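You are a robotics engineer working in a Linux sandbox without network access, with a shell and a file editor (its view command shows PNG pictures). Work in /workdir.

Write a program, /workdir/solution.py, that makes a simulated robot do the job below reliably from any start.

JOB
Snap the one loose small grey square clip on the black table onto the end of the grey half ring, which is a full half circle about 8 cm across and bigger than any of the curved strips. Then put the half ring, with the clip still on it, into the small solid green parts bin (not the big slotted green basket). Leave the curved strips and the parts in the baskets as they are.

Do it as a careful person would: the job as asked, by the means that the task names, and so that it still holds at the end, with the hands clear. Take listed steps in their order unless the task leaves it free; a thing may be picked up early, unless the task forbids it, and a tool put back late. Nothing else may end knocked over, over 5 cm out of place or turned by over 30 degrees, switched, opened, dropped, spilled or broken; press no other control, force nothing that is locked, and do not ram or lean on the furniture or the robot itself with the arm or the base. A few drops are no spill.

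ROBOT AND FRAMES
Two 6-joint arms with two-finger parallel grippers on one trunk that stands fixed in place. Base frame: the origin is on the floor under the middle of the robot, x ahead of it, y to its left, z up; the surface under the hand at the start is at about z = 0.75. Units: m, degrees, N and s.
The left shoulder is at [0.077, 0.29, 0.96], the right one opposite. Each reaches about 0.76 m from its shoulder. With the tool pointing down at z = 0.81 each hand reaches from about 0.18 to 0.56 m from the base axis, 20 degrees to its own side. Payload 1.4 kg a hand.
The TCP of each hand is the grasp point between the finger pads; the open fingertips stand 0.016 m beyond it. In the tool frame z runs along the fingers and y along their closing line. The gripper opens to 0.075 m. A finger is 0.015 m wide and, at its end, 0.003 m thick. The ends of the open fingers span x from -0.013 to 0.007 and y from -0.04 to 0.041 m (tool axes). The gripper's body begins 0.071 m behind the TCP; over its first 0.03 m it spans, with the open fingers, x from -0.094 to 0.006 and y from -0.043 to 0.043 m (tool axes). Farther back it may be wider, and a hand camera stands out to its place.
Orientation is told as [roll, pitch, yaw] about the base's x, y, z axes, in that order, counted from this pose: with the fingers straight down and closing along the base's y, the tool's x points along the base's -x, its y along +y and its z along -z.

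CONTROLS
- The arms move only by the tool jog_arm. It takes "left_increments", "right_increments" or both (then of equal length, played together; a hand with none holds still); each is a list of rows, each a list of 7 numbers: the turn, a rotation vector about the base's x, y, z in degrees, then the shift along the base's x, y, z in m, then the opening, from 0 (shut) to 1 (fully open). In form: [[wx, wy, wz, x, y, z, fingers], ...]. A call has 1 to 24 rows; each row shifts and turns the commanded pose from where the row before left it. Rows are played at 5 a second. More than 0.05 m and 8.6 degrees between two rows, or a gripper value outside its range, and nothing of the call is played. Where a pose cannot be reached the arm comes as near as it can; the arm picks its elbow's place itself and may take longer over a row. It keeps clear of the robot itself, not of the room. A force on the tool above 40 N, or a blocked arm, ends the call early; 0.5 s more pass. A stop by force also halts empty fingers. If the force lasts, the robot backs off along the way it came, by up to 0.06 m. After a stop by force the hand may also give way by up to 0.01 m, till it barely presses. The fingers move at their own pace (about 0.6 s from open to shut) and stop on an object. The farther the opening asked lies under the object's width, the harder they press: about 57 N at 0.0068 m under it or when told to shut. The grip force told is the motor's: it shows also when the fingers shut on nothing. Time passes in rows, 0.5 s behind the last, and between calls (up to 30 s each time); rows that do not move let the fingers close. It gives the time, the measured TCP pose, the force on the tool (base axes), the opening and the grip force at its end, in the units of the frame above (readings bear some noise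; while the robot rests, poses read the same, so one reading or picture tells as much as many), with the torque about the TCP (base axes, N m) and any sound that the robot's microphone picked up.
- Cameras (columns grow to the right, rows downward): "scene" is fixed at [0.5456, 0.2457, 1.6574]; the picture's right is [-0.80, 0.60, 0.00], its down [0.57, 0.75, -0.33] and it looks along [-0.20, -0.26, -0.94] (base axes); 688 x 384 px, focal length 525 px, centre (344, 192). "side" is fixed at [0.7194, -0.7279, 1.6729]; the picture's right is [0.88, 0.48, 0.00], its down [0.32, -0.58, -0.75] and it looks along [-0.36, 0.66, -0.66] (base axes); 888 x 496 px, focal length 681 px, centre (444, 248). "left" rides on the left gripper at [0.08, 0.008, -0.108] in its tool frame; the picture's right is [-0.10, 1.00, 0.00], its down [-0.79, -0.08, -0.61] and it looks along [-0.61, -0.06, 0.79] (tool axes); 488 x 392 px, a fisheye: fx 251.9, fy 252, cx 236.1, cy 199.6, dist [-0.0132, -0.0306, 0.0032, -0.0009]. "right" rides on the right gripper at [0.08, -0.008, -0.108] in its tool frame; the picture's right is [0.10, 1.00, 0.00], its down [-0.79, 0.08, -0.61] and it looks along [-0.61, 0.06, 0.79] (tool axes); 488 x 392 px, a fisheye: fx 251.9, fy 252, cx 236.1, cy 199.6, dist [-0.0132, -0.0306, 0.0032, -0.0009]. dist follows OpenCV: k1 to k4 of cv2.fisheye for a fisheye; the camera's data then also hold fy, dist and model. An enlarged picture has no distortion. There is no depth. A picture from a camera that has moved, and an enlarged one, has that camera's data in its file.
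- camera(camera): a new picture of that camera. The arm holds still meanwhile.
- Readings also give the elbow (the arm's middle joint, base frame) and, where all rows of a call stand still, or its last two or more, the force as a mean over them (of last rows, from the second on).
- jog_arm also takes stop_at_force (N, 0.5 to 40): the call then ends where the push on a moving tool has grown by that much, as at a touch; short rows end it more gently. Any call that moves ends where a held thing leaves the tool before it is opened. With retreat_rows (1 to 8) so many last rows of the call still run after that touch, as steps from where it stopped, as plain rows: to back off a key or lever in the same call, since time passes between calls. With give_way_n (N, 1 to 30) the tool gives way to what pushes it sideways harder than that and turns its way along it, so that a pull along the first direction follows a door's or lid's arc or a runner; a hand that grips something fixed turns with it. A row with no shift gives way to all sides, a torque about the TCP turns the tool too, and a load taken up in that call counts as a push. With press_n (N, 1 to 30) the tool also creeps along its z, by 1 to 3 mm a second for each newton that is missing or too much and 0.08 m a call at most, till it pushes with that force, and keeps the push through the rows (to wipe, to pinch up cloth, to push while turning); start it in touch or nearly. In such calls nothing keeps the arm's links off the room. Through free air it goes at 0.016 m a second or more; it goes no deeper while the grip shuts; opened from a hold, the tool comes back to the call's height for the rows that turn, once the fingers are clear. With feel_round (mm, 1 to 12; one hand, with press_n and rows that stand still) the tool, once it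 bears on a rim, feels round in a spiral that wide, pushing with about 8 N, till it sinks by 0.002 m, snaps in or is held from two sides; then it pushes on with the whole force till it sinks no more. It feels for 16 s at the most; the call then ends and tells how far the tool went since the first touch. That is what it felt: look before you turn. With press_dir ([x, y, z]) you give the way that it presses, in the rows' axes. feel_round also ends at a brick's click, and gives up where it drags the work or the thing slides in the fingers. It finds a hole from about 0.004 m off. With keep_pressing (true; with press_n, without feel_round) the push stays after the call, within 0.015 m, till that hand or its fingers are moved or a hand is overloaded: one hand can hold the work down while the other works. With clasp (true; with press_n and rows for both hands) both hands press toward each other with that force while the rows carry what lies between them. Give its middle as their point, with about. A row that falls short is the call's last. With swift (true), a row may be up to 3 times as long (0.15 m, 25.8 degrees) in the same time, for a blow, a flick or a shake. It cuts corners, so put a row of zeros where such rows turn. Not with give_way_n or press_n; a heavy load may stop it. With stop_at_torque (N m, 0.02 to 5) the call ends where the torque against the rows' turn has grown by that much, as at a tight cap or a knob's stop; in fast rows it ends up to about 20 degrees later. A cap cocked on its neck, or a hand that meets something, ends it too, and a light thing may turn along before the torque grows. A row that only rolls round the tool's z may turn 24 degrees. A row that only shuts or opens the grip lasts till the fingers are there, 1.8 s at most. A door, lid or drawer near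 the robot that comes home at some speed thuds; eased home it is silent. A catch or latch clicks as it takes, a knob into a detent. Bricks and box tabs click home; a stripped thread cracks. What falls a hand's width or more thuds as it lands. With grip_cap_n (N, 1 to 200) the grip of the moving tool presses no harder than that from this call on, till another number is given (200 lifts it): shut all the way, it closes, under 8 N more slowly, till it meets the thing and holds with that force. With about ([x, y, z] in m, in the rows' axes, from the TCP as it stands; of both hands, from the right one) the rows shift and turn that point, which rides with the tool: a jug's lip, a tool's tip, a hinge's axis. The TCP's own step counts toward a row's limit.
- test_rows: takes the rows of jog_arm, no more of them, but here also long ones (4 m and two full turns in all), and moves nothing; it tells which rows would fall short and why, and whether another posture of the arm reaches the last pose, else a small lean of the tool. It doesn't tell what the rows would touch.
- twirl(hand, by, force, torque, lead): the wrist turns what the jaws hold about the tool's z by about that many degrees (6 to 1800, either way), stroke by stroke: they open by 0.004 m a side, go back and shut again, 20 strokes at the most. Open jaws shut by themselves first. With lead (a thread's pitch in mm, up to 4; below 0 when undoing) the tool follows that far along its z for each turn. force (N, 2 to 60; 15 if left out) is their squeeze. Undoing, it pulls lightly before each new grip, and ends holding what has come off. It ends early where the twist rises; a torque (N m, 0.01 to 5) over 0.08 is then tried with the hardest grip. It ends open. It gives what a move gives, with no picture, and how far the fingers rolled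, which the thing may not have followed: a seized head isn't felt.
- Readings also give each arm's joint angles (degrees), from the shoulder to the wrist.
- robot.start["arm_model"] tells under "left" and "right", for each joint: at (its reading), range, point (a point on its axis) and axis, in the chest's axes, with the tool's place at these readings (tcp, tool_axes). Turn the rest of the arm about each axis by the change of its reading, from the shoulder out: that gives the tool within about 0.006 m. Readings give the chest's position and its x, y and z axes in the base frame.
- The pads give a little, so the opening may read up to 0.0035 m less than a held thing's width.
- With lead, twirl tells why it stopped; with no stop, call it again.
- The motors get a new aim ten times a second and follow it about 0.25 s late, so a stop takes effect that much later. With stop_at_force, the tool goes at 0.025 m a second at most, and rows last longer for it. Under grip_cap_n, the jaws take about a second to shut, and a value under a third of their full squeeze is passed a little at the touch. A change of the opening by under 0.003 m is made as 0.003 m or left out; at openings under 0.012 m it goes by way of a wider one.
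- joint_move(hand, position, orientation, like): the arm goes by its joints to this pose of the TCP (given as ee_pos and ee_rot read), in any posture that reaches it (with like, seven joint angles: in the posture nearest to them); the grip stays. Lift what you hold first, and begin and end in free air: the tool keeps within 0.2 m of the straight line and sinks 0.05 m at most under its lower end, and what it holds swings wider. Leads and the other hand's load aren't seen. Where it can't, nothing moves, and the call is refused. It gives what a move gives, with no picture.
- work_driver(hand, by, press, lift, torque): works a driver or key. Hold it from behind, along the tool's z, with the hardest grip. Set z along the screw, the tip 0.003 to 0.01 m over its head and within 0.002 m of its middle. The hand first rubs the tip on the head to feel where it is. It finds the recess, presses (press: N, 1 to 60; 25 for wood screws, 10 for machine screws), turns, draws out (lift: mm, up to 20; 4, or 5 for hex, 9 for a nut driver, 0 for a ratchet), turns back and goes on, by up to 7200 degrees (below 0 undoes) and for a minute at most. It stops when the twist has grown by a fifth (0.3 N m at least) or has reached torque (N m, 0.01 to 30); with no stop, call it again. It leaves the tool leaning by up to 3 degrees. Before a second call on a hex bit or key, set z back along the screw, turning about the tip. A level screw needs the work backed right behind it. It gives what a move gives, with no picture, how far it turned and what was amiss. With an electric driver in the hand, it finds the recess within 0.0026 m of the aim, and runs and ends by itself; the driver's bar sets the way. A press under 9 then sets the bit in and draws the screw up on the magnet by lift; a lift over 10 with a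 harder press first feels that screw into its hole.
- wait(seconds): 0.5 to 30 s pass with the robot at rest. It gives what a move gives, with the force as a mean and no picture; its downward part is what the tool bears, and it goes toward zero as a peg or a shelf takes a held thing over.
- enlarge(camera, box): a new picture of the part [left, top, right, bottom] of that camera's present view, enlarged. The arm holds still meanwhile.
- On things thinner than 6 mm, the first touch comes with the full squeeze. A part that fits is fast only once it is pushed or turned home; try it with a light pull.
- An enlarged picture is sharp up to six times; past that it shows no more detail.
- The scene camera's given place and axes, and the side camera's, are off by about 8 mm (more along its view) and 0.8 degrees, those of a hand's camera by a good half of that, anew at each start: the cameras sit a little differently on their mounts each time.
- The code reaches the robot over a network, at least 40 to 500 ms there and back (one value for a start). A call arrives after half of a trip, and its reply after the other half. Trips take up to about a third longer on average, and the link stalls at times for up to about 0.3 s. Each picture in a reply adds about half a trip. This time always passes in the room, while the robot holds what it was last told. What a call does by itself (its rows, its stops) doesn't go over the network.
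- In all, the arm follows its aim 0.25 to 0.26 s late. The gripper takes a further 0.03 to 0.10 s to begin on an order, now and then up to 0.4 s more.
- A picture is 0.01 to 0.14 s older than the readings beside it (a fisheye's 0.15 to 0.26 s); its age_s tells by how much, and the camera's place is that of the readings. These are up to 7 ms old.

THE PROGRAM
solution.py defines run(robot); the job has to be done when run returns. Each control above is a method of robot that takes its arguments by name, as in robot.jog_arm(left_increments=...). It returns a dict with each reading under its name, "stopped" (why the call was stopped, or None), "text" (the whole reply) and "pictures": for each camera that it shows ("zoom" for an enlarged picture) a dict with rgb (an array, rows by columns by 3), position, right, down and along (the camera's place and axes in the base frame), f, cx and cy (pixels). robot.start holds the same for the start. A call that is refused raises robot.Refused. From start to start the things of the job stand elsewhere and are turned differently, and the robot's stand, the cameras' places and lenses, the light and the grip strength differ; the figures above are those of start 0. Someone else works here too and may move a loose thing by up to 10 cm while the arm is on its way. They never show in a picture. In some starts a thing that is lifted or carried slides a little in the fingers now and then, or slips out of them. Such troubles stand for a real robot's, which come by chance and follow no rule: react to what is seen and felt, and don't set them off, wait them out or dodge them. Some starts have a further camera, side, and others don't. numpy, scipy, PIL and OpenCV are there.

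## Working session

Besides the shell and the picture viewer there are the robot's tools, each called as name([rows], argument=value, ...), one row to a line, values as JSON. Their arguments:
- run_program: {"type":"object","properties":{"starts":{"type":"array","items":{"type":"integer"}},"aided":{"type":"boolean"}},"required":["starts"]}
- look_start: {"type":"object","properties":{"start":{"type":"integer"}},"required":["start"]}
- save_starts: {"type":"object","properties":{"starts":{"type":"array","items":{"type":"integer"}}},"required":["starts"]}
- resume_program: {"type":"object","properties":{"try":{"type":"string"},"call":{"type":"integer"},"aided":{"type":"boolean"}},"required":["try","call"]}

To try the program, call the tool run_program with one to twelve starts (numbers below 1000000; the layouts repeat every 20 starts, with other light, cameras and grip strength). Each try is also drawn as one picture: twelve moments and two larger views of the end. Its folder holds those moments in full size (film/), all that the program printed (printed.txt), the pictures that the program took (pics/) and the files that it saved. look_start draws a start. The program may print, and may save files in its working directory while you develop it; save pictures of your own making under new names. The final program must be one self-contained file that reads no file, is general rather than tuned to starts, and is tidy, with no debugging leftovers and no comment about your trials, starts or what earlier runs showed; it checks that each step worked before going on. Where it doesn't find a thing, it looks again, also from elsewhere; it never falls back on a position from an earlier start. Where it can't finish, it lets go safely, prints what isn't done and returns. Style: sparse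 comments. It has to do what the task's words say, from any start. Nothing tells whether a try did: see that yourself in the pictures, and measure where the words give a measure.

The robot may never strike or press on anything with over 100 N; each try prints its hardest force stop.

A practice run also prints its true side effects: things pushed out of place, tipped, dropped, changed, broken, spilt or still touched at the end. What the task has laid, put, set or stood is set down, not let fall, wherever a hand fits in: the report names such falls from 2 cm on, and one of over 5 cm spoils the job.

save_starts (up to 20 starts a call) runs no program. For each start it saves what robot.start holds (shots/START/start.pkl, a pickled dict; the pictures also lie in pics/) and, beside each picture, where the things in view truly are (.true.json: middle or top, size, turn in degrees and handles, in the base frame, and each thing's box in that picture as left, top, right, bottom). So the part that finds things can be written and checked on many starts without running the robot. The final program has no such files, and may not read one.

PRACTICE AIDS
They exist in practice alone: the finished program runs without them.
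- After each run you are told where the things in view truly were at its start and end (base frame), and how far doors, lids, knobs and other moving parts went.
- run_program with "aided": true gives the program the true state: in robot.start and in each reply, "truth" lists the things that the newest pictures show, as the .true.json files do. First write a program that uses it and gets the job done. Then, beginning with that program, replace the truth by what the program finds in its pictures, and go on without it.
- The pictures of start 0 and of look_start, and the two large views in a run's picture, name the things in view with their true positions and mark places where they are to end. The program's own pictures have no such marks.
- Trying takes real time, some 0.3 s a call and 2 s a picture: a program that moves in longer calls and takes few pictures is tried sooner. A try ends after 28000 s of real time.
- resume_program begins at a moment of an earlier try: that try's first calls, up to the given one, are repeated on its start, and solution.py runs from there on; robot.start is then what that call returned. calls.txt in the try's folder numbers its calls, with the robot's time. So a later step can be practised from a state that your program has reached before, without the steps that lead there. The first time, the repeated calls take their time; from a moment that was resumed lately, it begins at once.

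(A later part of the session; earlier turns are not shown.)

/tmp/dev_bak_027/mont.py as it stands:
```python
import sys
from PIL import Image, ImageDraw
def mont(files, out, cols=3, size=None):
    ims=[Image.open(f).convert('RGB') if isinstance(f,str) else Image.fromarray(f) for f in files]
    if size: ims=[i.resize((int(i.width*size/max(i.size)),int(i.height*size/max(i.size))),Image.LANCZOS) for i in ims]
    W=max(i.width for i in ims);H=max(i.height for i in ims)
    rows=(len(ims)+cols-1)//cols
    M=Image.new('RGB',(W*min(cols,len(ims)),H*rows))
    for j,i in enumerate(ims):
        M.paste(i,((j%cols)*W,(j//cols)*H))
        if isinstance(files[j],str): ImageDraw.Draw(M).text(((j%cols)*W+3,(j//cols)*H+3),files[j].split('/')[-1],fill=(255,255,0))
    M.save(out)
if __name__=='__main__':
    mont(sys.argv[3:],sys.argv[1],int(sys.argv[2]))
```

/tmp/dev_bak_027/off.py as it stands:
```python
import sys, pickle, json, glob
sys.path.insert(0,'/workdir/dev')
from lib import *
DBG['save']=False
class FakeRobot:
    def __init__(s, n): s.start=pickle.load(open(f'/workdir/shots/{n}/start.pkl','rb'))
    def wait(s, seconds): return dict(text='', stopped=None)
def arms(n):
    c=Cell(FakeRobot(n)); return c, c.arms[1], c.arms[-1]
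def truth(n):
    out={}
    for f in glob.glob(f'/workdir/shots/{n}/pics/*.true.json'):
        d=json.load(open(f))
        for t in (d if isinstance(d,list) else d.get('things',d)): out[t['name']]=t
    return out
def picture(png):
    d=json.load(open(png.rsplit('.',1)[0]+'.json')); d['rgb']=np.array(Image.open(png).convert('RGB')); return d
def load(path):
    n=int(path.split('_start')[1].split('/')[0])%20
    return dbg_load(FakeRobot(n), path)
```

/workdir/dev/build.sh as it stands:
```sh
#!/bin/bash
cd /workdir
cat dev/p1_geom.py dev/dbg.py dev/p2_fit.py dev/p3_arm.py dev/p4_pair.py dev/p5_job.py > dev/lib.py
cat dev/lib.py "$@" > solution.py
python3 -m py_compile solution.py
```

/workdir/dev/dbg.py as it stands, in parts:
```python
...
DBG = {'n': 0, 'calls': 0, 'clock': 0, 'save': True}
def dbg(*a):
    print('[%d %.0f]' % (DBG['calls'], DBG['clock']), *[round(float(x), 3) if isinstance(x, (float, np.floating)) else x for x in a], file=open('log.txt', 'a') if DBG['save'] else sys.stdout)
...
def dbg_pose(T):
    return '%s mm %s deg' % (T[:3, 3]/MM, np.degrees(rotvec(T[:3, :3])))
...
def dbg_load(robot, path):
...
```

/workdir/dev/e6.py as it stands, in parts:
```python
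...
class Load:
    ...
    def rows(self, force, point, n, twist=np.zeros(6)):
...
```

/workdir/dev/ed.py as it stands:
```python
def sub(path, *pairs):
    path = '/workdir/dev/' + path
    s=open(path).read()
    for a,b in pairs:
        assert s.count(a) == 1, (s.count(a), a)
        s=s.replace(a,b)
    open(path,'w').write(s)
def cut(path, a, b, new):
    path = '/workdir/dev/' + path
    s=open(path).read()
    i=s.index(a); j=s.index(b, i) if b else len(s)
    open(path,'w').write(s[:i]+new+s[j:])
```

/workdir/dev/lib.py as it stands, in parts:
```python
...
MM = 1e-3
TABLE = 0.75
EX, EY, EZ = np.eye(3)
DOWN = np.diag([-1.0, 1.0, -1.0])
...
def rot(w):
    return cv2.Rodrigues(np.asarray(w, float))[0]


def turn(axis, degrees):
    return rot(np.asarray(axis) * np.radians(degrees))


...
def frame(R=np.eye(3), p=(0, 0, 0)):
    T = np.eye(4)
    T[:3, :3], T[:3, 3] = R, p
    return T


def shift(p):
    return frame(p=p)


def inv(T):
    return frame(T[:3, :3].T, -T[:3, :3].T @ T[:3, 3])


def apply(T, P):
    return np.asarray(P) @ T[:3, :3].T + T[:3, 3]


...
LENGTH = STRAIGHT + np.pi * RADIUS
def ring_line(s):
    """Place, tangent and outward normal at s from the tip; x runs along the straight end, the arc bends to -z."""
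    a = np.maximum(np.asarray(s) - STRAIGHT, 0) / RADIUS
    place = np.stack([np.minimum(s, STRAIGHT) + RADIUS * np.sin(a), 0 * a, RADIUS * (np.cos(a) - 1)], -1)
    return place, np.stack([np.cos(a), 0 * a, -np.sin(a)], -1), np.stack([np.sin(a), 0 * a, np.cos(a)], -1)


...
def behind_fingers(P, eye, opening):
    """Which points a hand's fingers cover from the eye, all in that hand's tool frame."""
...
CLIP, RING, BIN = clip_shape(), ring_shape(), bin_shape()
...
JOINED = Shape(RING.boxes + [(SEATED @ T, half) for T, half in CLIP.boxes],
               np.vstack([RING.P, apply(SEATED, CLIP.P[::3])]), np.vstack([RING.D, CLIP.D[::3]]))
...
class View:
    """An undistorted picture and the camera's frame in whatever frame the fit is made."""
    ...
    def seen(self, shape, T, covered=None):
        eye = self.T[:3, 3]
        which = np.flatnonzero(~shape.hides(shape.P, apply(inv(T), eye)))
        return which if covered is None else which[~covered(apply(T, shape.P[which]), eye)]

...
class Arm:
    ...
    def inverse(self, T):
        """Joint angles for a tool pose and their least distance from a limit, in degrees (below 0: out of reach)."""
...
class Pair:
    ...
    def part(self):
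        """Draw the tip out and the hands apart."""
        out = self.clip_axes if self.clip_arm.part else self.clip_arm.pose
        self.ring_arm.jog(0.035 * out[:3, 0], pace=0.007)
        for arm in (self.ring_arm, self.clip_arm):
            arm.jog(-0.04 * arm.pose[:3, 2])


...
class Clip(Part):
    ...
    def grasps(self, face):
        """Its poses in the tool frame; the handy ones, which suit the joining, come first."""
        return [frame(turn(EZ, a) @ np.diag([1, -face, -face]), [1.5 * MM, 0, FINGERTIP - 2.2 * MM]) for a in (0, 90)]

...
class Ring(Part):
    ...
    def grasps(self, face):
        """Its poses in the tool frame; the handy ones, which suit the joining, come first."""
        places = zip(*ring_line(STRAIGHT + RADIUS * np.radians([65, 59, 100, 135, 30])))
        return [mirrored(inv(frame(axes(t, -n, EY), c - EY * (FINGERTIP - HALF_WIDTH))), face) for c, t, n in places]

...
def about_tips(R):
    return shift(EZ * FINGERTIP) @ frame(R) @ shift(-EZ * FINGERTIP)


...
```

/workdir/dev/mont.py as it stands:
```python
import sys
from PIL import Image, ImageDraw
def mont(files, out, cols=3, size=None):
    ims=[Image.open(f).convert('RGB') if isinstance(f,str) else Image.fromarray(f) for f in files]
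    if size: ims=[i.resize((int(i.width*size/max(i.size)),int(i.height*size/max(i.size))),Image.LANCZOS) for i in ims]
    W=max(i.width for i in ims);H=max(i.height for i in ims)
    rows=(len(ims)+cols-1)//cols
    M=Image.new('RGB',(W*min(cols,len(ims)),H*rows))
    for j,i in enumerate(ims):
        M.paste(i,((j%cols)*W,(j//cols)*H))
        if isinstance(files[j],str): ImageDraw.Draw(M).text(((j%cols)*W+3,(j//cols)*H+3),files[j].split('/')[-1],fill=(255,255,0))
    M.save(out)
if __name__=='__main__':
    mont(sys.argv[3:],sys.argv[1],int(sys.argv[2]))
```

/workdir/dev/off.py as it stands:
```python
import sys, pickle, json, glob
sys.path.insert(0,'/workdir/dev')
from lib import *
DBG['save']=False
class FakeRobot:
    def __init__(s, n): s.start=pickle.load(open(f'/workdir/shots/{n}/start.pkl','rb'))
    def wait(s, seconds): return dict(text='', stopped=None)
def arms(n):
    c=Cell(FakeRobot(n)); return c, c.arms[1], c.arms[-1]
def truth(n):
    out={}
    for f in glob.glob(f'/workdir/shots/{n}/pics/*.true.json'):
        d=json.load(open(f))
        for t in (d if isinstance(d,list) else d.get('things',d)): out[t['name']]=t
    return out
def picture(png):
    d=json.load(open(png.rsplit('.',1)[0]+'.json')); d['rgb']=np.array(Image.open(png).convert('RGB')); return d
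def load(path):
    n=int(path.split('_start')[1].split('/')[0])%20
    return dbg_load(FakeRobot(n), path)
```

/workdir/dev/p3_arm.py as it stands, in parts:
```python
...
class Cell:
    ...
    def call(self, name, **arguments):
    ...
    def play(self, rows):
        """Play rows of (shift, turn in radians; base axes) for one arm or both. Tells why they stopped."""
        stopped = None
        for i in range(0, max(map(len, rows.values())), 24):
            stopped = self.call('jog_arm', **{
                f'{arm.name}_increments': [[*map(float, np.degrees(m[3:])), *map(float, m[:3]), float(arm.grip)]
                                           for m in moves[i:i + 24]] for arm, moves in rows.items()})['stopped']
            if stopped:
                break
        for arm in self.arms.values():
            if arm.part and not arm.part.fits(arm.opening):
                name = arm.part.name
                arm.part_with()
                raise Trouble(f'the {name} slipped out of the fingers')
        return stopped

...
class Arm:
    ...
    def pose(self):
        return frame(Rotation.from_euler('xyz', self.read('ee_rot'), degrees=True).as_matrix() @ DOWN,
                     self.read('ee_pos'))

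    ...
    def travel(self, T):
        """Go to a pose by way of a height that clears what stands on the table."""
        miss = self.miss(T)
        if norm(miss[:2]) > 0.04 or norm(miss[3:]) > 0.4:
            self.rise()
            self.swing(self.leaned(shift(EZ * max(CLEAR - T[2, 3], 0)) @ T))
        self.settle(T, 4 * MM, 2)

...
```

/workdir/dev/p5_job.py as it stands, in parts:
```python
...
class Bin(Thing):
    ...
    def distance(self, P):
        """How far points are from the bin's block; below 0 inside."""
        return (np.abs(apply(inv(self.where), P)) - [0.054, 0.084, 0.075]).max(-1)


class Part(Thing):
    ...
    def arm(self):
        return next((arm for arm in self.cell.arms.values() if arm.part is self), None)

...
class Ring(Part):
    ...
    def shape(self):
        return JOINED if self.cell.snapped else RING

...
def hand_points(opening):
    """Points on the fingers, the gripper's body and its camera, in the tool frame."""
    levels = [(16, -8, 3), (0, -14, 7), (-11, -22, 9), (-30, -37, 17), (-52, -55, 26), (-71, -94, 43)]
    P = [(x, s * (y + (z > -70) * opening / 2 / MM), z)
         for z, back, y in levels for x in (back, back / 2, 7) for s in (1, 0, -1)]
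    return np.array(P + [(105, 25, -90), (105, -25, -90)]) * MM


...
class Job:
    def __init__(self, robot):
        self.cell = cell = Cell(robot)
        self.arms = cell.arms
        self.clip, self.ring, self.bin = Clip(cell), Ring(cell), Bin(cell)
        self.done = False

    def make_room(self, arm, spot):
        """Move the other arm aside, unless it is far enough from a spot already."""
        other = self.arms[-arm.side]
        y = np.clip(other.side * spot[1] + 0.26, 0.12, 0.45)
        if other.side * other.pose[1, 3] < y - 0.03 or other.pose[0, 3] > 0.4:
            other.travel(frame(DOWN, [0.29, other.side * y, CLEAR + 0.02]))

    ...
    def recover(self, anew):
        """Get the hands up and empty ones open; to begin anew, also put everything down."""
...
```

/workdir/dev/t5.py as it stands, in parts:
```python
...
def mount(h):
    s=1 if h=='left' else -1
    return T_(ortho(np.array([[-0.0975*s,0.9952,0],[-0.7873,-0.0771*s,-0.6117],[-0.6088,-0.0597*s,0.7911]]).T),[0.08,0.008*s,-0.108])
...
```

```bash
cd /workdir; for s in 16 17; do echo == $s; awk '/held clip/{f=1} f' runs/030_start$s/log.txt | cut -c1-150 | head -60; done
```

```text
== 16
[85 124] held clip 0.796 [0.94 0.18 1.23] mm [-0.42 -0.17 -0.1 ] deg
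[91 136] held ring 0.654 [-0.1  -0.21 -0.4 ] mm [-0.78 -0.34  0.06] deg
[96 141] held clip 0.604 [-0.24 -0.01 -0.35] mm [ 0.06 -0.19  0.14] deg
[97 141] held ring 0.695 [-0.05  0.29  0.09] mm [-0.11 -0.01 -0.02] deg
[99 141] pair [0.68 0.91 0.49 0.73] X [27.91  5.26 26.42] mm [ 2.83  0.82 -0.22] deg 
[103 148] pair [0.71 0.91 0.56 0.73] X [21.86  0.12 -8.52] mm [ 0.19  2.25 -0.32] deg 
[108 152] pair [0.73 0.87 0.6  0.68] X [14.4   0.24 -3.03] mm [-0.2   2.14  0.15] deg 
[111 156] pair [0.73 0.94 0.63 0.64] X [ 9.44  0.12 -4.05] mm [-0.75  1.84  0.67] deg 
[114 160] pair [0.72 0.97 0.64 0.64] X [ 9.42 -0.31 -2.39] mm [-0.93  1.68  0.72] deg 
[117 163] pair [0.73 0.93 0.6  0.63] X [ 2.94 -0.04 -0.85] mm [-1.04  1.92  0.21] deg 
[117 163] attempt 2.94 -0.041 -0.848 error [-0.42 -0.19  0.36] aside -0.5
[120 166] pair [0.72 0.95 0.58 0.66] X [ 3.05 -0.05 -0.64] mm [-1.51  1.26 -0.67] deg 
[123 168] pair [0.72 0.81 0.56 0.67] X [ 3.09 -0.02 -0.67] mm [-1.33  0.74 -1.71] deg 
[126 171] pair [0.72 0.81 0.57 0.68] X [ 3.06 -0.03 -0.71] mm [-1.77  0.17 -2.63] deg 
[129 174] pair [0.72 0.82 0.55 0.66] X [ 3.09 -0.04 -0.78] mm [-2.32 -0.72 -3.45] deg 
[132 176] pair [0.72 0.85 0.56 0.68] X [ 3.18 -0.05 -0.92] mm [-2.7  -1.53 -4.55] deg 
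[135 179] pair [0.71 0.87 0.56 0.68] X [ 3.17 -0.04 -1.04] mm [-2.94 -1.87 -5.13] deg 
[138 181] pair [0.71 0.9  0.54 0.71] X [ 3.22 -0.07 -1.13] mm [-3.19 -1.94 -5.11] deg 
[141 187] TROUBLE the tip sticks in the clip
[143 191] STOPPED jog_arm stopped in row 11 (right hand): the held thing left the tool; the commanded pose is now the measured one
[143 191] TEXT heard: thud, thud
[143 191] TEXT stopped in row 11 (right hand): the held thing left the tool; the commanded pose is now the measured one
[143 191] TROUBLE the clip slipped out of the fingers
[151 200] mouth -0.65
[151 200] search clip 2 0.444 [425.79  42.28 740.67] mm [ 26.74  32.84 -86.59] deg
[152 200] mouth 0.042
[152 200] search clip 2 0.266 [490.34 136.89 720.68] mm [-100.81 -120.49   31.58] deg
[161 220] mouth -0.0
[161 220] search clip 1 0.563 [499.86 -11.88 734.2 ] mm [ -93.71 -109.06   41.16] deg
[165 226] mouth 0.005
[165 226] search clip 2 0.499 [ 595.54 -134.71  734.35] mm [  31.46    9.99 -128.74] deg
[166 226] mouth 0.209
[166 226] search clip 2 0.197 [509.7  -62.19 746.04] mm [-12.63 151.42  29.4 ] deg
[170 235] mouth -0.112
[170 235] search clip 1 0.364 [ 469.45 -337.82  734.6 ] mm [  -5.31    0.52 -112.17] deg
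[173 241] mouth 0.052
[173 241] search clip 1 0.754 [505.59 -65.94 744.17] mm [ -27.6    30.58 -171.91] deg
[173 241] posts 0 1.0
[176 249] mouth -0.199
[176 249] sight clip 0.121 [-9.69  9.12 21.43] mm [ -4.59 -41.21 152.95] deg
[176 249] TROUBLE the clip is no longer where it was
[181 254] mouth -0.019
[181 254] search clip 4 0.336 [632.62  61.19 750.4 ] mm [-141.68  -68.57  -16.25] deg
[182 254] mouth -0.05
[182 254] search clip 4 0.157 [499.96 -67.06 751.16] mm [-13.05 158.8   46.77] deg
[187 266] mouth 0.0
[187 266] search clip 1 0.663 [ 461.17 -142.83  749.72] mm [ -86.25 -114.97   40.49] deg
[187 266] posts 15 0.134
[188 266] held ring 0.739 [ 0.53 16.2  -7.73] mm [-20.83  -4.56 -10.34] deg
[192 277] held ring 0.702 [-0.01  0.14  0.14] mm [ 0.02  0.04 -0.13] deg
[203 290] touch 12.0 [11.5 14.  16.1 18.6 21.6 24.2 26.6 28.3 28.4 28.9]
[211 303] clip on -0.387
[211 303] search ring 2 0.886 [372.24 -31.59 755.45] mm [ -38.01  106.17 -111.91] deg
[211 303] posts 0 1.0
[211 303] TROUBLE the clip lies out of reach
[217 313] search bin 2 0.759 [540.34 244.01 742.81] mm [  3.29   2.26 108.71] deg
[217 313] posts 291 0.138
[223 323] mouth -0.183
[223 323] search clip 4 0.161 [638.4   66.34 739.76] mm [  58.81 -166.4    16.7 ] deg
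[224 323] mouth 0.009
== 17
[80 102] held clip 0.801 [3.2  0.1  1.47] mm [ 0.35 -0.27 -0.  ] deg
[85 112] held ring 0.783 [-0.09  0.24 -0.17] mm [-0.85 -0.21  0.13] deg
[88 116] held clip 0.571 [-0.48  0.01 -0.82] mm [-0.49 -0.11  0.22] deg
[89 116] held ring 0.759 [ 0.01 -0.01 -0.05] mm [-0.12 -0.09  0.09] deg
[91 116] pair [0.63 0.96 0.69 0.78] X [31.34  3.37 14.88] mm [1.64 3.52 2.34] deg 
[97 123] pair [0.68 0.96 0.72 0.76] X [25.71  2.02 -9.4 ] mm [-0.34  2.15 -0.33] deg 
[100 125] pair [0.68 0.94 0.72 0.74] X [13.58  0.16 -3.46] mm [0.41 2.1  0.56] deg 
[103 128] pair [0.68 0.89 0.74 0.75] X [ 8.08 -1.52 -3.56] mm [0.3  2.1  0.71] deg 
[106 131] pair [0.66 0.86 0.73 0.76] X [ 8.49 -0.82 -2.32] mm [0.22 2.2  0.73] deg 
[109 134] pair [0.66 0.89 0.7  0.79] X [ 2.92  0.01 -0.7 ] mm [0.22 2.04 0.3 ] deg 
[109 134] attempt 2.916 0.006 -0.703 error [0.51 0.32 0.29] aside -0.5
[112 136] pair [0.68 0.89 0.71 0.79] X [ 2.95  0.02 -0.51] mm [-0.3   1.47 -0.83] deg 
[115 138] pair [0.66 0.88 0.72 0.8 ] X [ 3.02 -0.01 -0.52] mm [-0.64  0.71 -1.92] deg 
[118 140] pair [0.67 0.8  0.73 0.8 ] X [ 3.05 -0.06 -0.44] mm [-1.13 -0.19 -2.81] deg 
[121 142] pair [0.67 0.84 0.7  0.79] X [ 3.04 -0.05 -0.41] mm [-1.71 -1.07 -3.7 ] deg 
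[124 145] pair [0.67 0.82 0.69 0.8 ] X [ 3.09 -0.01 -0.38] mm [-1.88 -1.28 -4.63] deg 
[127 147] pair [0.68 0.81 0.7  0.79] X [ 3.1  -0.03 -0.37] mm [-2.22 -1.87 -5.27] deg 
[130 149] pair [0.65 0.8  0.68 0.79] X [ 3.11 -0.04 -0.42] mm [-2.2  -2.75 -5.28] deg 
[133 154] TROUBLE the tip sticks in the clip
[134 158] STOPPED jog_arm stopped in row 12 (right hand): the held thing left the tool; the commanded pose is now the measured one
[134 158] TEXT heard: thud, thud
[134 158] TEXT stopped in row 12 (right hand): the held thing left the tool; the commanded pose is now the measured one
[134 158] TROUBLE the clip slipped out of the fingers
[146 172] mouth -0.503
[146 172] search clip 2 0.293 [486.83  99.95 762.89] mm [  8.32   6.95 -45.82] deg
[147 172] mouth -0.004
[147 172] search clip 2 0.412 [387.12 176.53 755.42] mm [38.88 43.66 96.56] deg
[150 179] mouth -0.032
[150 179] search clip 3 0.247 [512.24 -98.39 751.45] mm [-13.93 150.85  15.26] deg
[151 179] mouth -0.131
[151 179] search clip 3 0.0 [ 598.32 -172.24  753.  ] mm [-168.05  -60.85  -16.5 ] deg
[152 179] mouth 0.041
[152 179] search clip 3 0.249 [487.33  95.73 757.03] mm [ 12.06  -6.75 100.91] deg
[155 189] mouth 0.0
[155 189] search clip 3 0.804 [507.24 -58.94 729.71] mm [ -84.74 -117.31   38.65] deg
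[155 189] posts 0 1.0
[157 194] held ring 0.791 [-1.07 16.68 -6.01] mm [-19.34  -6.64 -11.06] deg
[160 200] held ring 0.787 [0.11 0.31 0.32] mm [-0.01  0.24 -0.17] deg
[168 209] touch 12.0 [12.5 15.2 18.5 21.  24.  24.9 25.2]
[177 221] clip on -0.409
[177 221] search ring 2 0.896 [377.56  -6.02 754.89] mm [ -35.54  105.33 -108.83] deg
[177 221] posts 0 1.0
[177 221] TROUBLE the clip lies out of reach
[183 231] search bin 2 0.802 [531.11 185.07 745.03] mm [-0.45  1.69 32.85] deg
[183 231] posts 92 0.145
[188 239] mouth 0.167
[188 239] search clip 1 0.322 [476.92 126.46 753.15] mm [11.74 13.83 95.24] deg
[195 250] mouth 0.164
[195 250] search clip 2 0.24 [218.82  99.79 756.45] mm [ 82.86 141.33   6.2 ] deg
[196 250] mouth -0.001
[196 250] search clip 2 0.434 [499.16 -39.42 732.56] mm [34.77 37.22 94.48] deg
[201 260] mouth 0.155
[201 260] search clip 3 0.179 [ 518.55 -139.53  739.98] mm [ -6.65 156.24   3.13] deg
[202 260] mouth -0.002
[202 260] search clip 3 0.0 [ 557.97 -158.32  751.93] mm [ 24.58 -14.04  42.2 ] deg
[203 260] mouth 0.103
[203 260] search clip 3 0.247 [485.61 117.74 743.56] mm [  8.78 -11.05 102.15] deg
[209 274] mouth 0.058
[209 274] search clip 2 0.912 [405.67 -42.79 765.13] mm [-19.13   9.67 131.67] deg
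[209 274] posts 0 1.0
```

```bash
cd /workdir; ls runs/030_start17/film; head -3 runs/030_start17/calls.txt;  grep -E "^ *1(3[0-9]) " runs/030_start17/calls.txt; python3 - <<'E'
import sys,glob; sys.path.insert(0,'dev')
from mont import mont
d='runs/030_start17/'
fs=sorted(glob.glob(d+'f*_c130_*'))
print(fs)
mont(fs,'/tmp/m.png',1,1100)
E
```

```text
00_0s.png
01_19s.png
02_42s.png
03_78s.png
04_101s.png
05_128s.png
06_162s.png
07_200s.png
08_237s.png
09_322s.png
10_380s.png
11_467s.png
1 1.1 s wait
2 3.2 s jog_arm
3 3.4 s enlarge
130 149.3 s enlarge
131 151.4 s jog_arm
132 152.7 s jog_arm
133 154.0 s jog_arm
134 157.6 s jog_arm
135 159.5 s jog_arm
136 160.4 s jog_arm
137 161.8 s jog_arm
138 164.4 s jog_arm
139 165.3 s jog_arm
['runs/030_start17/f046_c130_pair.jpg']
```

View /tmp/m.png

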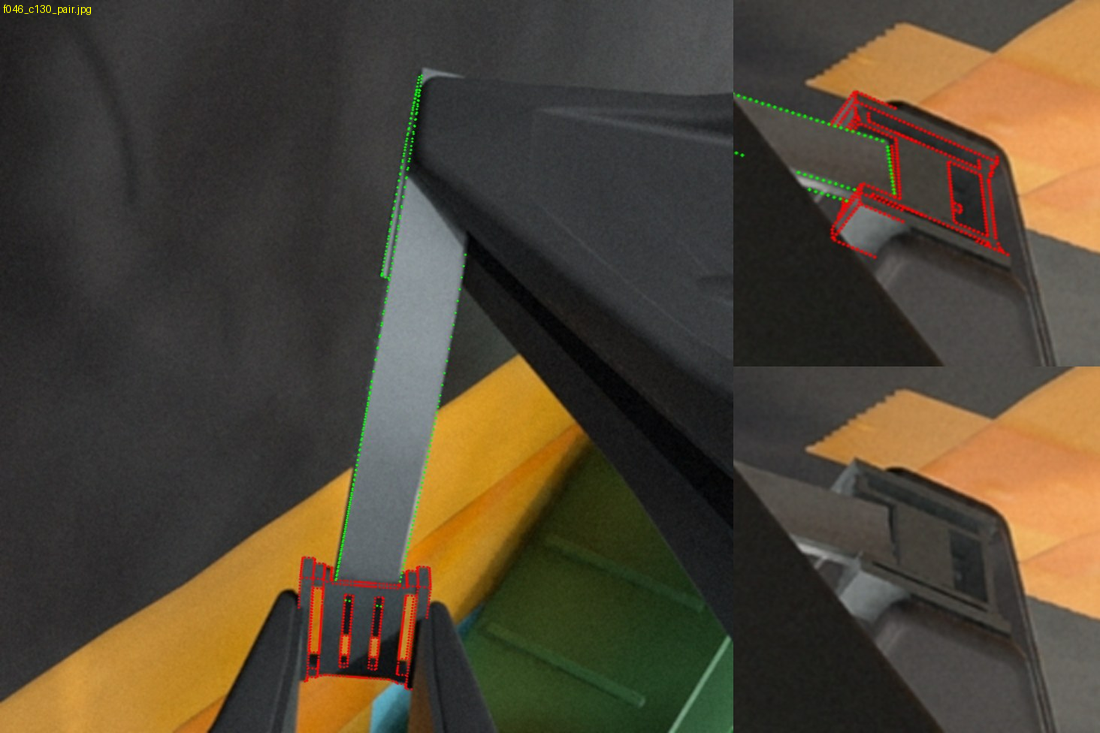

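View /workdir/runs/030_start17/film.png

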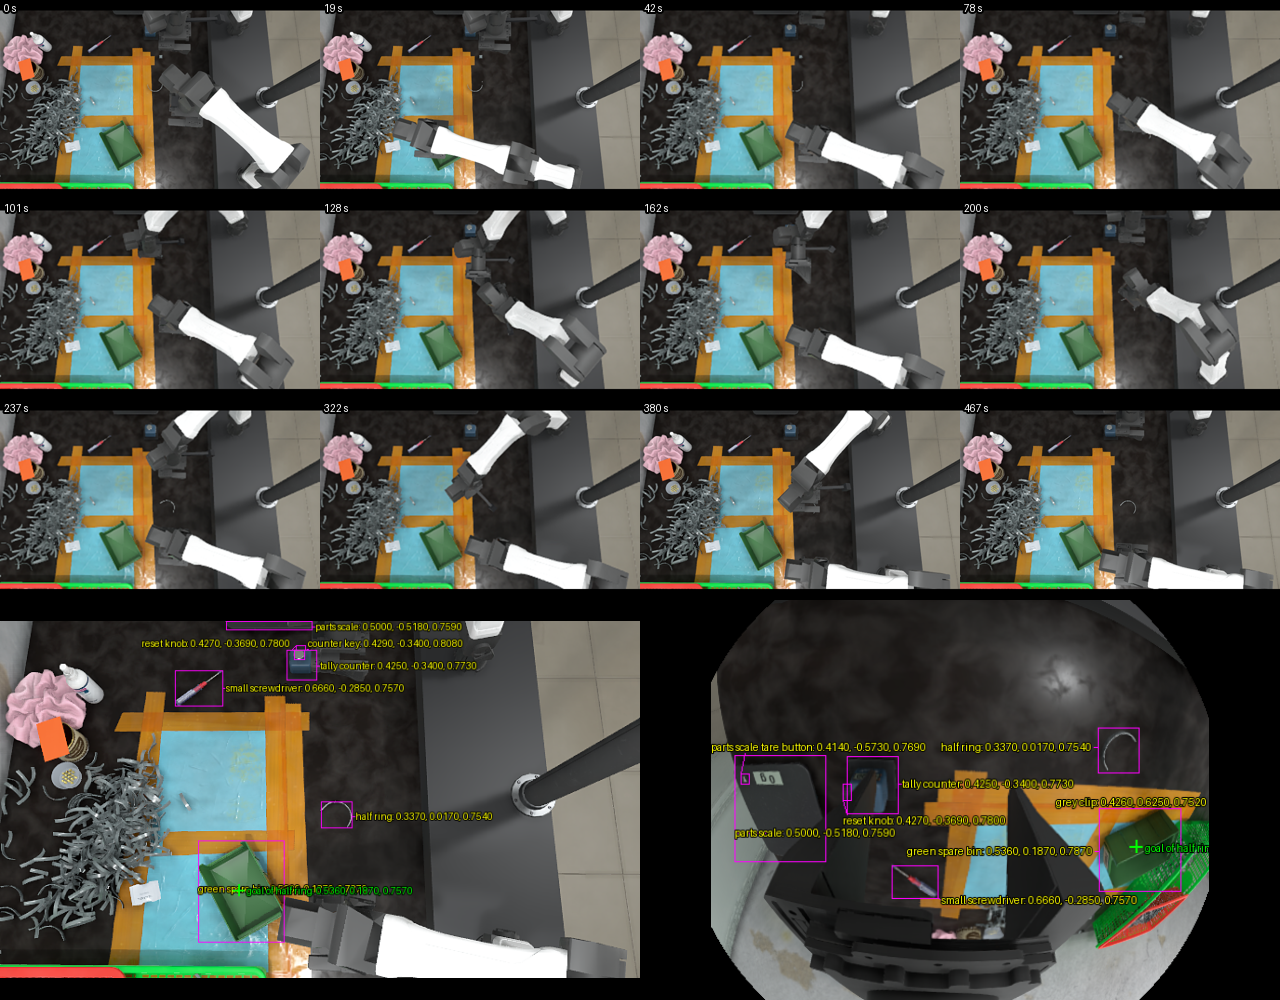

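```bash
cd /workdir; python3 - <<'E'
import sys,glob; sys.path.insert(0,'dev')
from mont import mont
fs=[sorted(glob.glob(f'runs/030_start{s}/f*_c{c:03d}_clip*'))[-1] for s,c in ((16,161),(16,173),(16,187),(17,155),(17,209),(16,165),(16,151),(17,147))]
mont(fs,'/tmp/m.png',4,340)
E
cat > dev/t21.py <<'E'
from off import *
job,pair=load('030_start17/state109.pkl')
R,C=job.ring.arm,job.clip.arm
place = frame(turn(EX, 55) @ DOWN, [0.34, -0.04, TABLE + 0.08])
ch=place@job.clip.grasps(1)[0]@inv(C.holds)
rh=ch@C.holds@shift([0.003,0,0])@inv(R.holds)
print('clip hand',ch[:3,3],ch[:3,:3].T, 'ring hand',rh[:3,3],rh[:3,:3].T)
print('ring pts',apply(rh@R.holds,ring_line(np.linspace(0,LENGTH,5))[0]))
print(np.degrees(R.inverse(rh)[0]),np.degrees(C.inverse(ch)[0]))
E
cd dev; python3 t21.py
```

```text
clip hand [ 0.34 -0.04  0.83] [[-1.    0.02 -0.01]
 [ 0.    0.57  0.82]
 [ 0.02  0.82 -0.57]] ring hand [ 0.29 -0.01  0.82] [[-0.45  0.72 -0.53]
 [ 0.89  0.36 -0.28]
 [-0.01 -0.59 -0.8 ]]
ring pts [[ 0.34 -0.03  0.82]
 [ 0.31 -0.03  0.82]
 [ 0.29 -0.01  0.81]
 [ 0.3   0.02  0.79]
 [ 0.32  0.03  0.78]]
[ 42.98  22.54 120.6   10.57  63.77 -14.09] [ 20.93  30.53 124.89  -4.16  40.61  35.07]
```

View /tmp/m.png

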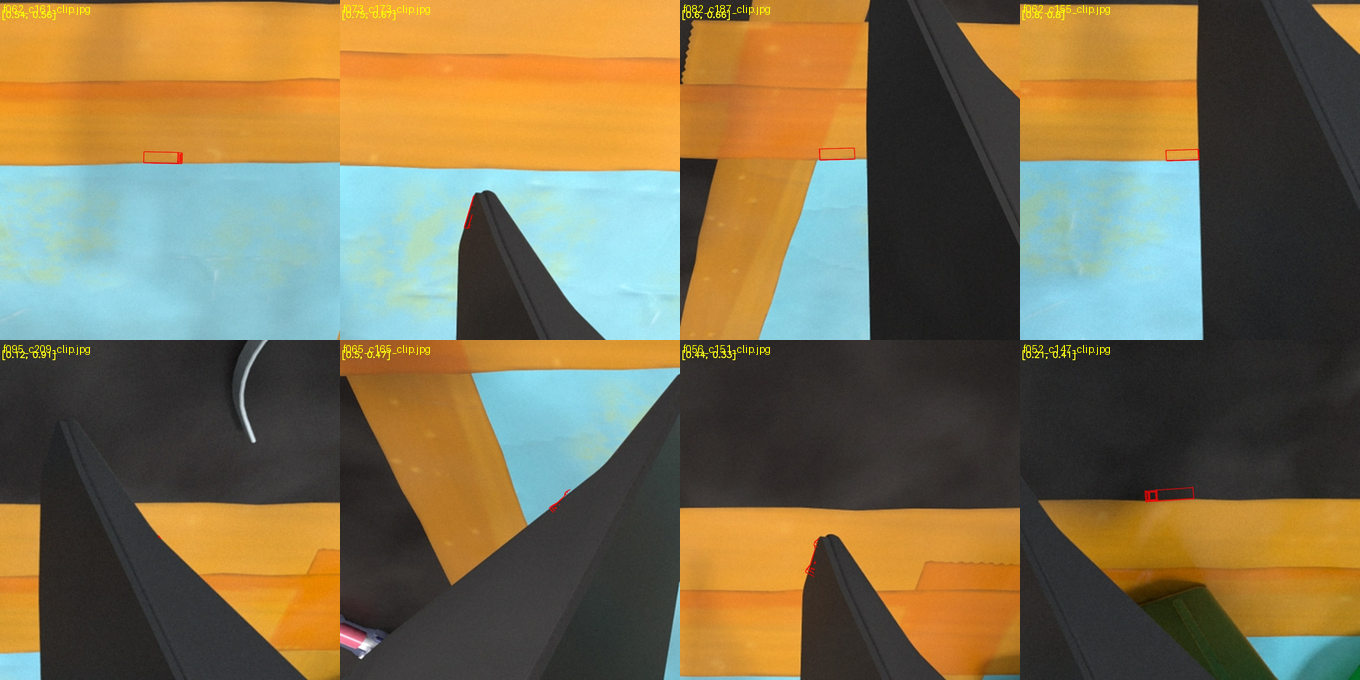

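```bash
cd /workdir/dev; cat >> dbg.py <<'E'
def dbg_cloud(arm):
    H = hand_points(arm.opening); n = 9
    L = H[:54].reshape(6, 9, 3)
    P = [a + (b - a) * t for a, b in zip(L, L[1:]) for t in np.linspace(0, 1, 4)]
    P += [L[-1] - EZ * z for z in (0.015, 0.03, 0.05)]
    P += [np.array([(x, y, z) for x in (0.03, 0.06, 0.1) for y in (-0.022, 0, 0.022) for z in (-0.09, -0.11, -0.13)])]
    if arm.part: P.append(apply(arm.holds, arm.part.shape.P[::12]))
    return np.vstack(P)
def dbg_clearance(cell, rows):
    from scipy.spatial import cKDTree
    T = {a: a.pose for a in cell.arms.values()}; C = {a: dbg_cloud(a) for a in T}; out = []; low = []; near = []
    binw = getattr(DBG.get('job'), 'bin', None)
    for k in range(max(map(len, rows.values()))):
        for a, m in rows.items(): T[a] = frame(rot(m[k][3:]) @ T[a][:3, :3], T[a][:3, 3] + m[k][:3])
        a, b = [apply(T[x], C[x]) for x in T]
        out.append(cKDTree(a).query(b)[0].min())
        P = np.vstack([apply(T[x], C[x]) for x in rows]); low.append(P[:, 2].min() - TABLE)
        near.append(binw.distance(P).min() if binw is not None and binw.where is not None else 1)
    move = max(np.abs(np.sum(m, 0)[:3]).max() for m in rows.values())
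    if move > 0.045 or DBG.get('all'):
        if min(out) < 0.04 or min(near) < 0.02 or DBG.get('all'):
            dbg('CLEAR', [a.name for a in rows], len(out), 'hands %.0f@%d (%.0f..%.0f)' % (min(out) / MM, np.argmin(out), out[0] / MM, out[-1] / MM), 'table %.0f bin %.0f' % (min(low) / MM, min(near) / MM), [a.pose[:3, 3] for a in rows], [T[a][:3, 3] for a in rows])
E
python3 - <<'E'
from ed import *
sub('p3_arm.py',("        stopped = None\n        for i in range","        dbg_clearance(self, rows)  # dbg\n        stopped = None\n        for i in range"))
sub('p5_job.py',("        self.done = False\n","        self.done = False\n        DBG['job'] = self  # dbg\n"))
E
cat > r.py <<'E'


def run(robot):
    job, pair = dbg_load(robot, '030_start17/state109.pkl')
    DBG['all'] = True
    for a in job.arms.values(): dbg(a.name, dbg_pose(a.pose), np.degrees(a.joints))
    job.recover(False)
    ring_arm, clip_arm = job.ring.arm, job.clip.arm
    place = frame(turn(EX, 55) @ DOWN, [0.34, -0.04, TABLE + 0.08])
    job.cell.call('camera', camera='left'); job.cell.call('camera', camera='right')
    real = job.cell.call
    job.cell.call = lambda *a, **k: {'stopped': None}
    job.make_room(clip_arm, place[:2, 3] - (0, 0.12))
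    clip_arm.travel(place @ job.clip.grasps(1)[0] @ inv(clip_arm.holds))
E
./build.sh dev/r.py
```

```text
(no output)
```

resume_program(try="runs/030_start17", call=133)

```text
start 17: the program ran to its end; ended at 156 s after 3 calls; force stops 0; side effects: half ring is still touched; clip is still touched; picture: runs/031_start17/film.png
truly, at the start (base frame, m): half ring middle [0.402, -0.075, 0.754], turned -103.0 degrees; green spare bin middle [0.536, 0.187, 0.787], turned 30.0 degrees; grey clip middle [0.377, -0.22, 0.752], turned -90.0 degrees; counter key middle [0.429, -0.34, 0.808], slid to -0.0 (shut 0.0, open 0.006); tally counter middle [0.425, -0.34, 0.773], turned -90.0 degrees; reset knob middle [0.427, -0.369, 0.78], turned to -0.0 degrees (shut 0.0, open 360.0)
truly, at the end (base frame, m): half ring middle [0.318, -0.013, 0.843], turned -96.0 degrees; green spare bin middle [0.536, 0.187, 0.787], turned 30.0 degrees; grey clip middle [0.342, -0.043, 0.863], turned -87.0 degrees; counter key middle [0.429, -0.34, 0.808], slid to -0.0 (shut 0.0, open 0.006); tally counter middle [0.425, -0.34, 0.773], turned -90.0 degrees; reset knob middle [0.427, -0.369, 0.78], turned to -0.0 degrees (shut 0.0, open 360.0); curved strip middle [0.682, -0.009, 0.751], turned -147.0 degrees; short curved strip middle [0.722, 0.068, 0.756], turned 145.0 degrees; short curved strip middle [0.729, 0.033, 0.754], turned 159.0 degrees; curved strip middle [0.744, -0.046, 0.76], turned 150.0 degrees; long curved strip middle [0.737, 0.009, 0.767], turned 125.0 degrees; short curved strip middle [0.743, -0.007, 0.756], turned -37.0 degrees; small screwdriver middle [0.666, -0.285, 0.757], turned -140.0 degrees; short curved strip middle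 [0.745, -0.025, 0.756], turned -32.0 degrees; short curved strip middle [0.748, -0.078, 0.751], turned 18.0 degrees; short curved strip middle [0.751, 0.002, 0.764], turned -99.0 degrees
truly, parts that move: counter key slides from 0 (shut) to 6 (open) mm: -0 at the start, -0 to -0 on the way, -0 at the end; reset knob turns from 0 (shut) to 360 (open) degrees: -0 at the start, -0 to -0 on the way, -0 at the end; parts scale tare button slides from 0 (shut) to 2 (open) mm: -0 at the start, -0 to -0 on the way, -0 at the end
```

```bash
cd /workdir; cat runs/031_start17/log.txt; ls runs/031_start17/pics | tail -4; python3 - <<'E'
import sys,glob; sys.path.insert(0,'dev')
from mont import mont
mont(sorted(glob.glob('runs/031_start17/pics/*.png'))[-2:],'/tmp/m.png',2)
E
```

```text
[110 155] left [301.8  -5.1 859.4] mm [ 83.83 129.53 -51.51] deg [ 39.8  20.1 114.8  20.3  56.7 -18.6]
[110 155] right [348.3 -55.2 863.6] mm [ -2.2  156.05  89.21] deg [ 17.1  27.  122.1   5.1  34.3  29.2]
[112 155] CLEAR ['left'] 12 hands 19@0 (19..146) table 67 bin 108 [array([ 0.3 , -0.01,  0.86])] [array([0.29, 0.12, 0.88])]
[112 155] CLEAR ['left'] 13 hands 17@0 (17..146) table 69 bin 114 [array([ 0.3 , -0.01,  0.86])] [array([0.29, 0.12, 0.88])]
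[112 155] CLEAR ['left'] 13 hands 17@0 (17..146) table 69 bin 114 [array([ 0.3 , -0.01,  0.86])] [array([0.29, 0.12, 0.88])]
[112 155] CLEAR ['right'] 2 hands 5@0 (5..10) table 62 bin 172 [array([ 0.35, -0.06,  0.86])] [array([ 0.34, -0.04,  0.83])]
[112 155] CLEAR ['right'] 2 hands 5@0 (5..10) table 62 bin 172 [array([ 0.35, -0.06,  0.86])] [array([ 0.34, -0.04,  0.83])]
159_left.json
159_left.png
160_right.json
160_right.png
```

View /tmp/m.png

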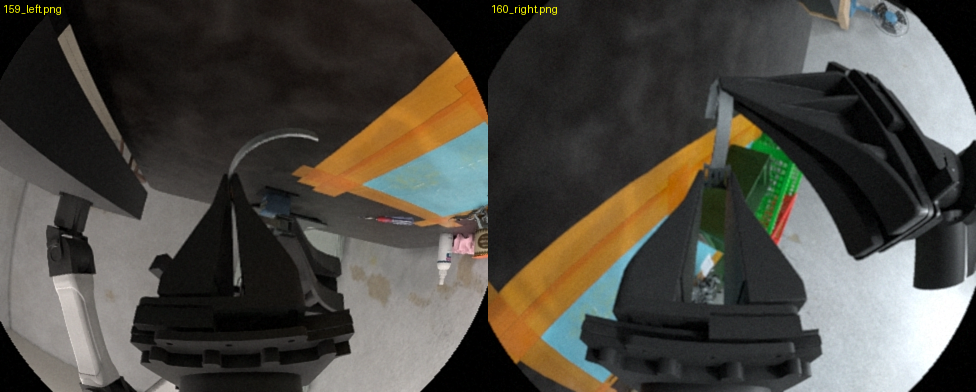

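```bash
cd /workdir; awk '/press/{f=1} f' runs/030_start15/log.txt | cut -c1-150; tail -32 runs/030_start15/calls.txt | paste - - - -; python3 - <<'E'
import sys,glob; sys.path.insert(0,'dev')
from mont import mont
fs=sorted(glob.glob('runs/030_start15/f*_c1*'))
print([f.split('/')[-1] for f in fs])
E
```

```text
[104 139] press 16 True
[109 145] held ring 0.707 [-0.17  0.31 -0.18] mm [-0.62 -0.32 -0.  ] deg
[109 145] placing 12.101 [520.69 255.17 775.87] mm [-1.14 -6.22 11.65] deg
[114 155] held ring 0.732 [-0.05  0.18 -0.01] mm [ 0.09 -0.01 -0.15] deg
[115 155] sight bin 0.67 [ 5.23  0.58 -4.02] mm [ 3.62 -0.91  0.95] deg
[120 162] sight bin 0.6 [-1.23  1.04 -0.86] mm [ 0.38 -0.04 -0.06] deg
[123 165] sight bin 0.558 [ 0.26 -0.71  0.2 ] mm [0.77 0.23 0.75] deg
[124 165] held ring 0.758 [-0.06  0.02 -0.07] mm [-0.13 -0.14 -0.08] deg
[132 177] clip on 0.691
[132 177] search ring 3 0.685 [562.06 294.46 762.27] mm [-59.46  75.69 -80.87] deg
[132 177] posts 160 0.135
[135 181] search bin 3 0.66 [530.95 274.37 748.84] mm [-3.1  -1.6  27.04] deg
[135 181] posts 37 0.15
[135 181] in bin [41.84  1.37  2.99] mm [-42.22  96.8  -97.11] deg [ 6.34 -1.06  1.35]
107 143.9 s jog_arm	108 144.8 s jog_arm	109 145.1 s enlarge	110 148.7 s jog_arm
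111 149.9 s jog_arm	112 154.1 s jog_arm	113 155.0 s jog_arm	114 155.3 s enlarge
115 156.5 s enlarge	116 159.5 s jog_arm	117 160.5 s jog_arm	118 161.4 s jog_arm
119 162.4 s jog_arm	120 162.7 s enlarge	121 164.4 s jog_arm	122 165.3 s jog_arm
123 165.6 s enlarge	124 166.1 s enlarge	125 168.5 s jog_arm	126 169.5 s jog_arm
127 172.0 s jog_arm	128 174.5 s jog_arm	129 176.1 s jog_arm	130 177.1 s jog_arm
131 177.3 s enlarge	132 178.1 s enlarge	133 181.3 s jog_arm	134 181.5 s enlarge
135 182.1 s enlarge	136 186.6 s jog_arm	137 188.6 s jog_arm	138 189.6 s jog_arm
['f038_c100_pair.jpg', 'f039_c103_pair.jpg', 'f040_c109_ring.jpg', 'f041_c114_ring.jpg', 'f042_c115_other.jpg', 'f043_c115_other.jpg', 'f044_c115_other.jpg', 'f045_c115_other.jpg', 'f046_c115_other.jpg', 'f047_c115_other.jpg', 'f048_c115_other.jpg', 'f049_c115_other.jpg', 'f050_c120_other.jpg', 'f051_c123_other.jpg', 'f052_c124_ring.jpg', 'f053_c131_wide.jpg', 'f054_c132_ring.jpg', 'f055_c132_ring.jpg', 'f056_c132_ring.jpg', 'f057_c134_wide.jpg', 'f058_c135_other.jpg', 'f059_c135_other.jpg', 'f060_c135_other.jpg', 'f061_c135_other.jpg', 'f062_c135_other.jpg', 'f063_c135_other.jpg', 'f064_c135_other.jpg', 'f065_c135_other.jpg']
```

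```bash
cd /workdir; python3 - <<'E'
import sys,glob; sys.path.insert(0,'dev')
from mont import mont
d='runs/030_start15/'
mont([d+f for f in ('f049_c115_other.jpg','f050_c120_other.jpg','f051_c123_other.jpg','f054_c132_ring.jpg','f057_c134_wide.jpg')]+[sorted(glob.glob(d+'film/*'))[-2]],'/tmp/m.png',3,480)
E
```

```text
(no output)
```

View /tmp/m.png

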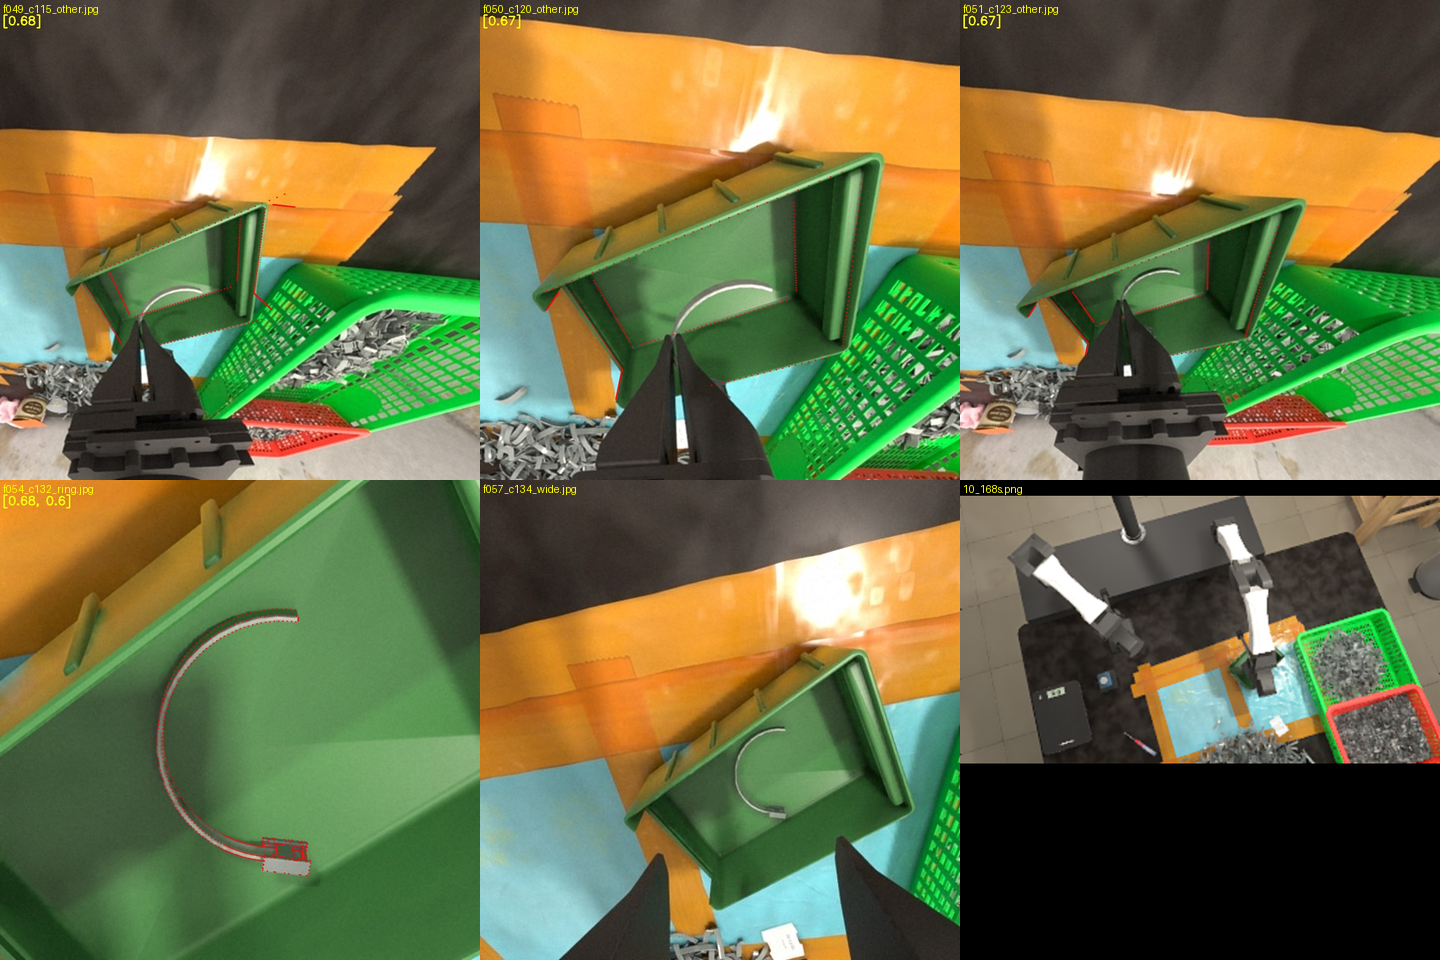

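```bash
cd /workdir/dev; cat > t22.py <<'E'
from off import *
job,pair=load('030_start17/state109.pkl')
R,C=job.ring.arm,job.clip.arm
class V: pass
def count(shape,T,arm,op):
    v=V(); v.T=arm.mount
    return len(View.seen(v,shape,T,lambda P,e: behind_fingers(P,e,op)))
print(len(CLIP.P),len(RING.P),len(JOINED.P),len(BIN.P))
g=job.clip.grasps(1)[0]
print('clip held',count(CLIP,C.holds,C,0.0135),'flipped',count(CLIP,job.clip.grasps(-1)[0],C,0.0135),'90',count(CLIP,job.clip.grasps(1)[1],C,0.0135))
print('clip below',[count(CLIP,shift(EZ*h)@g,C,0.03) for h in (0,0.012,0.04,0.15)])
print('ring held',[count(RING,G,R,0.0015) for G in job.ring.grasps(1)],[count(RING,G,R,0.02) for G in job.ring.grasps(1)])
print('ring held spun',[count(RING,about_tips(turn(EZ,180))@G,R,0.0015) for G in job.ring.grasps(1)])
eye=C.mount[:3,3]
for a in range(0,91,15):
    T=frame(turn(EX,a),eye+[0.001,0.001,0.2]); print(a,count(CLIP,T,C,0.075),end='; ')
E
python3 t22.py
```

```text
1169 572 962 360
clip held 681 flipped 612 90 556
clip below [733, 736, 740, 754]
ring held [296, 282, 316, 348, 238] [263, 282, 337, 383, 385]
ring held spun [277, 292, 277, 319, 307]
0 696; 15 694; 30 605; 45 566; 60 518; 75 380; 90 132; 
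```

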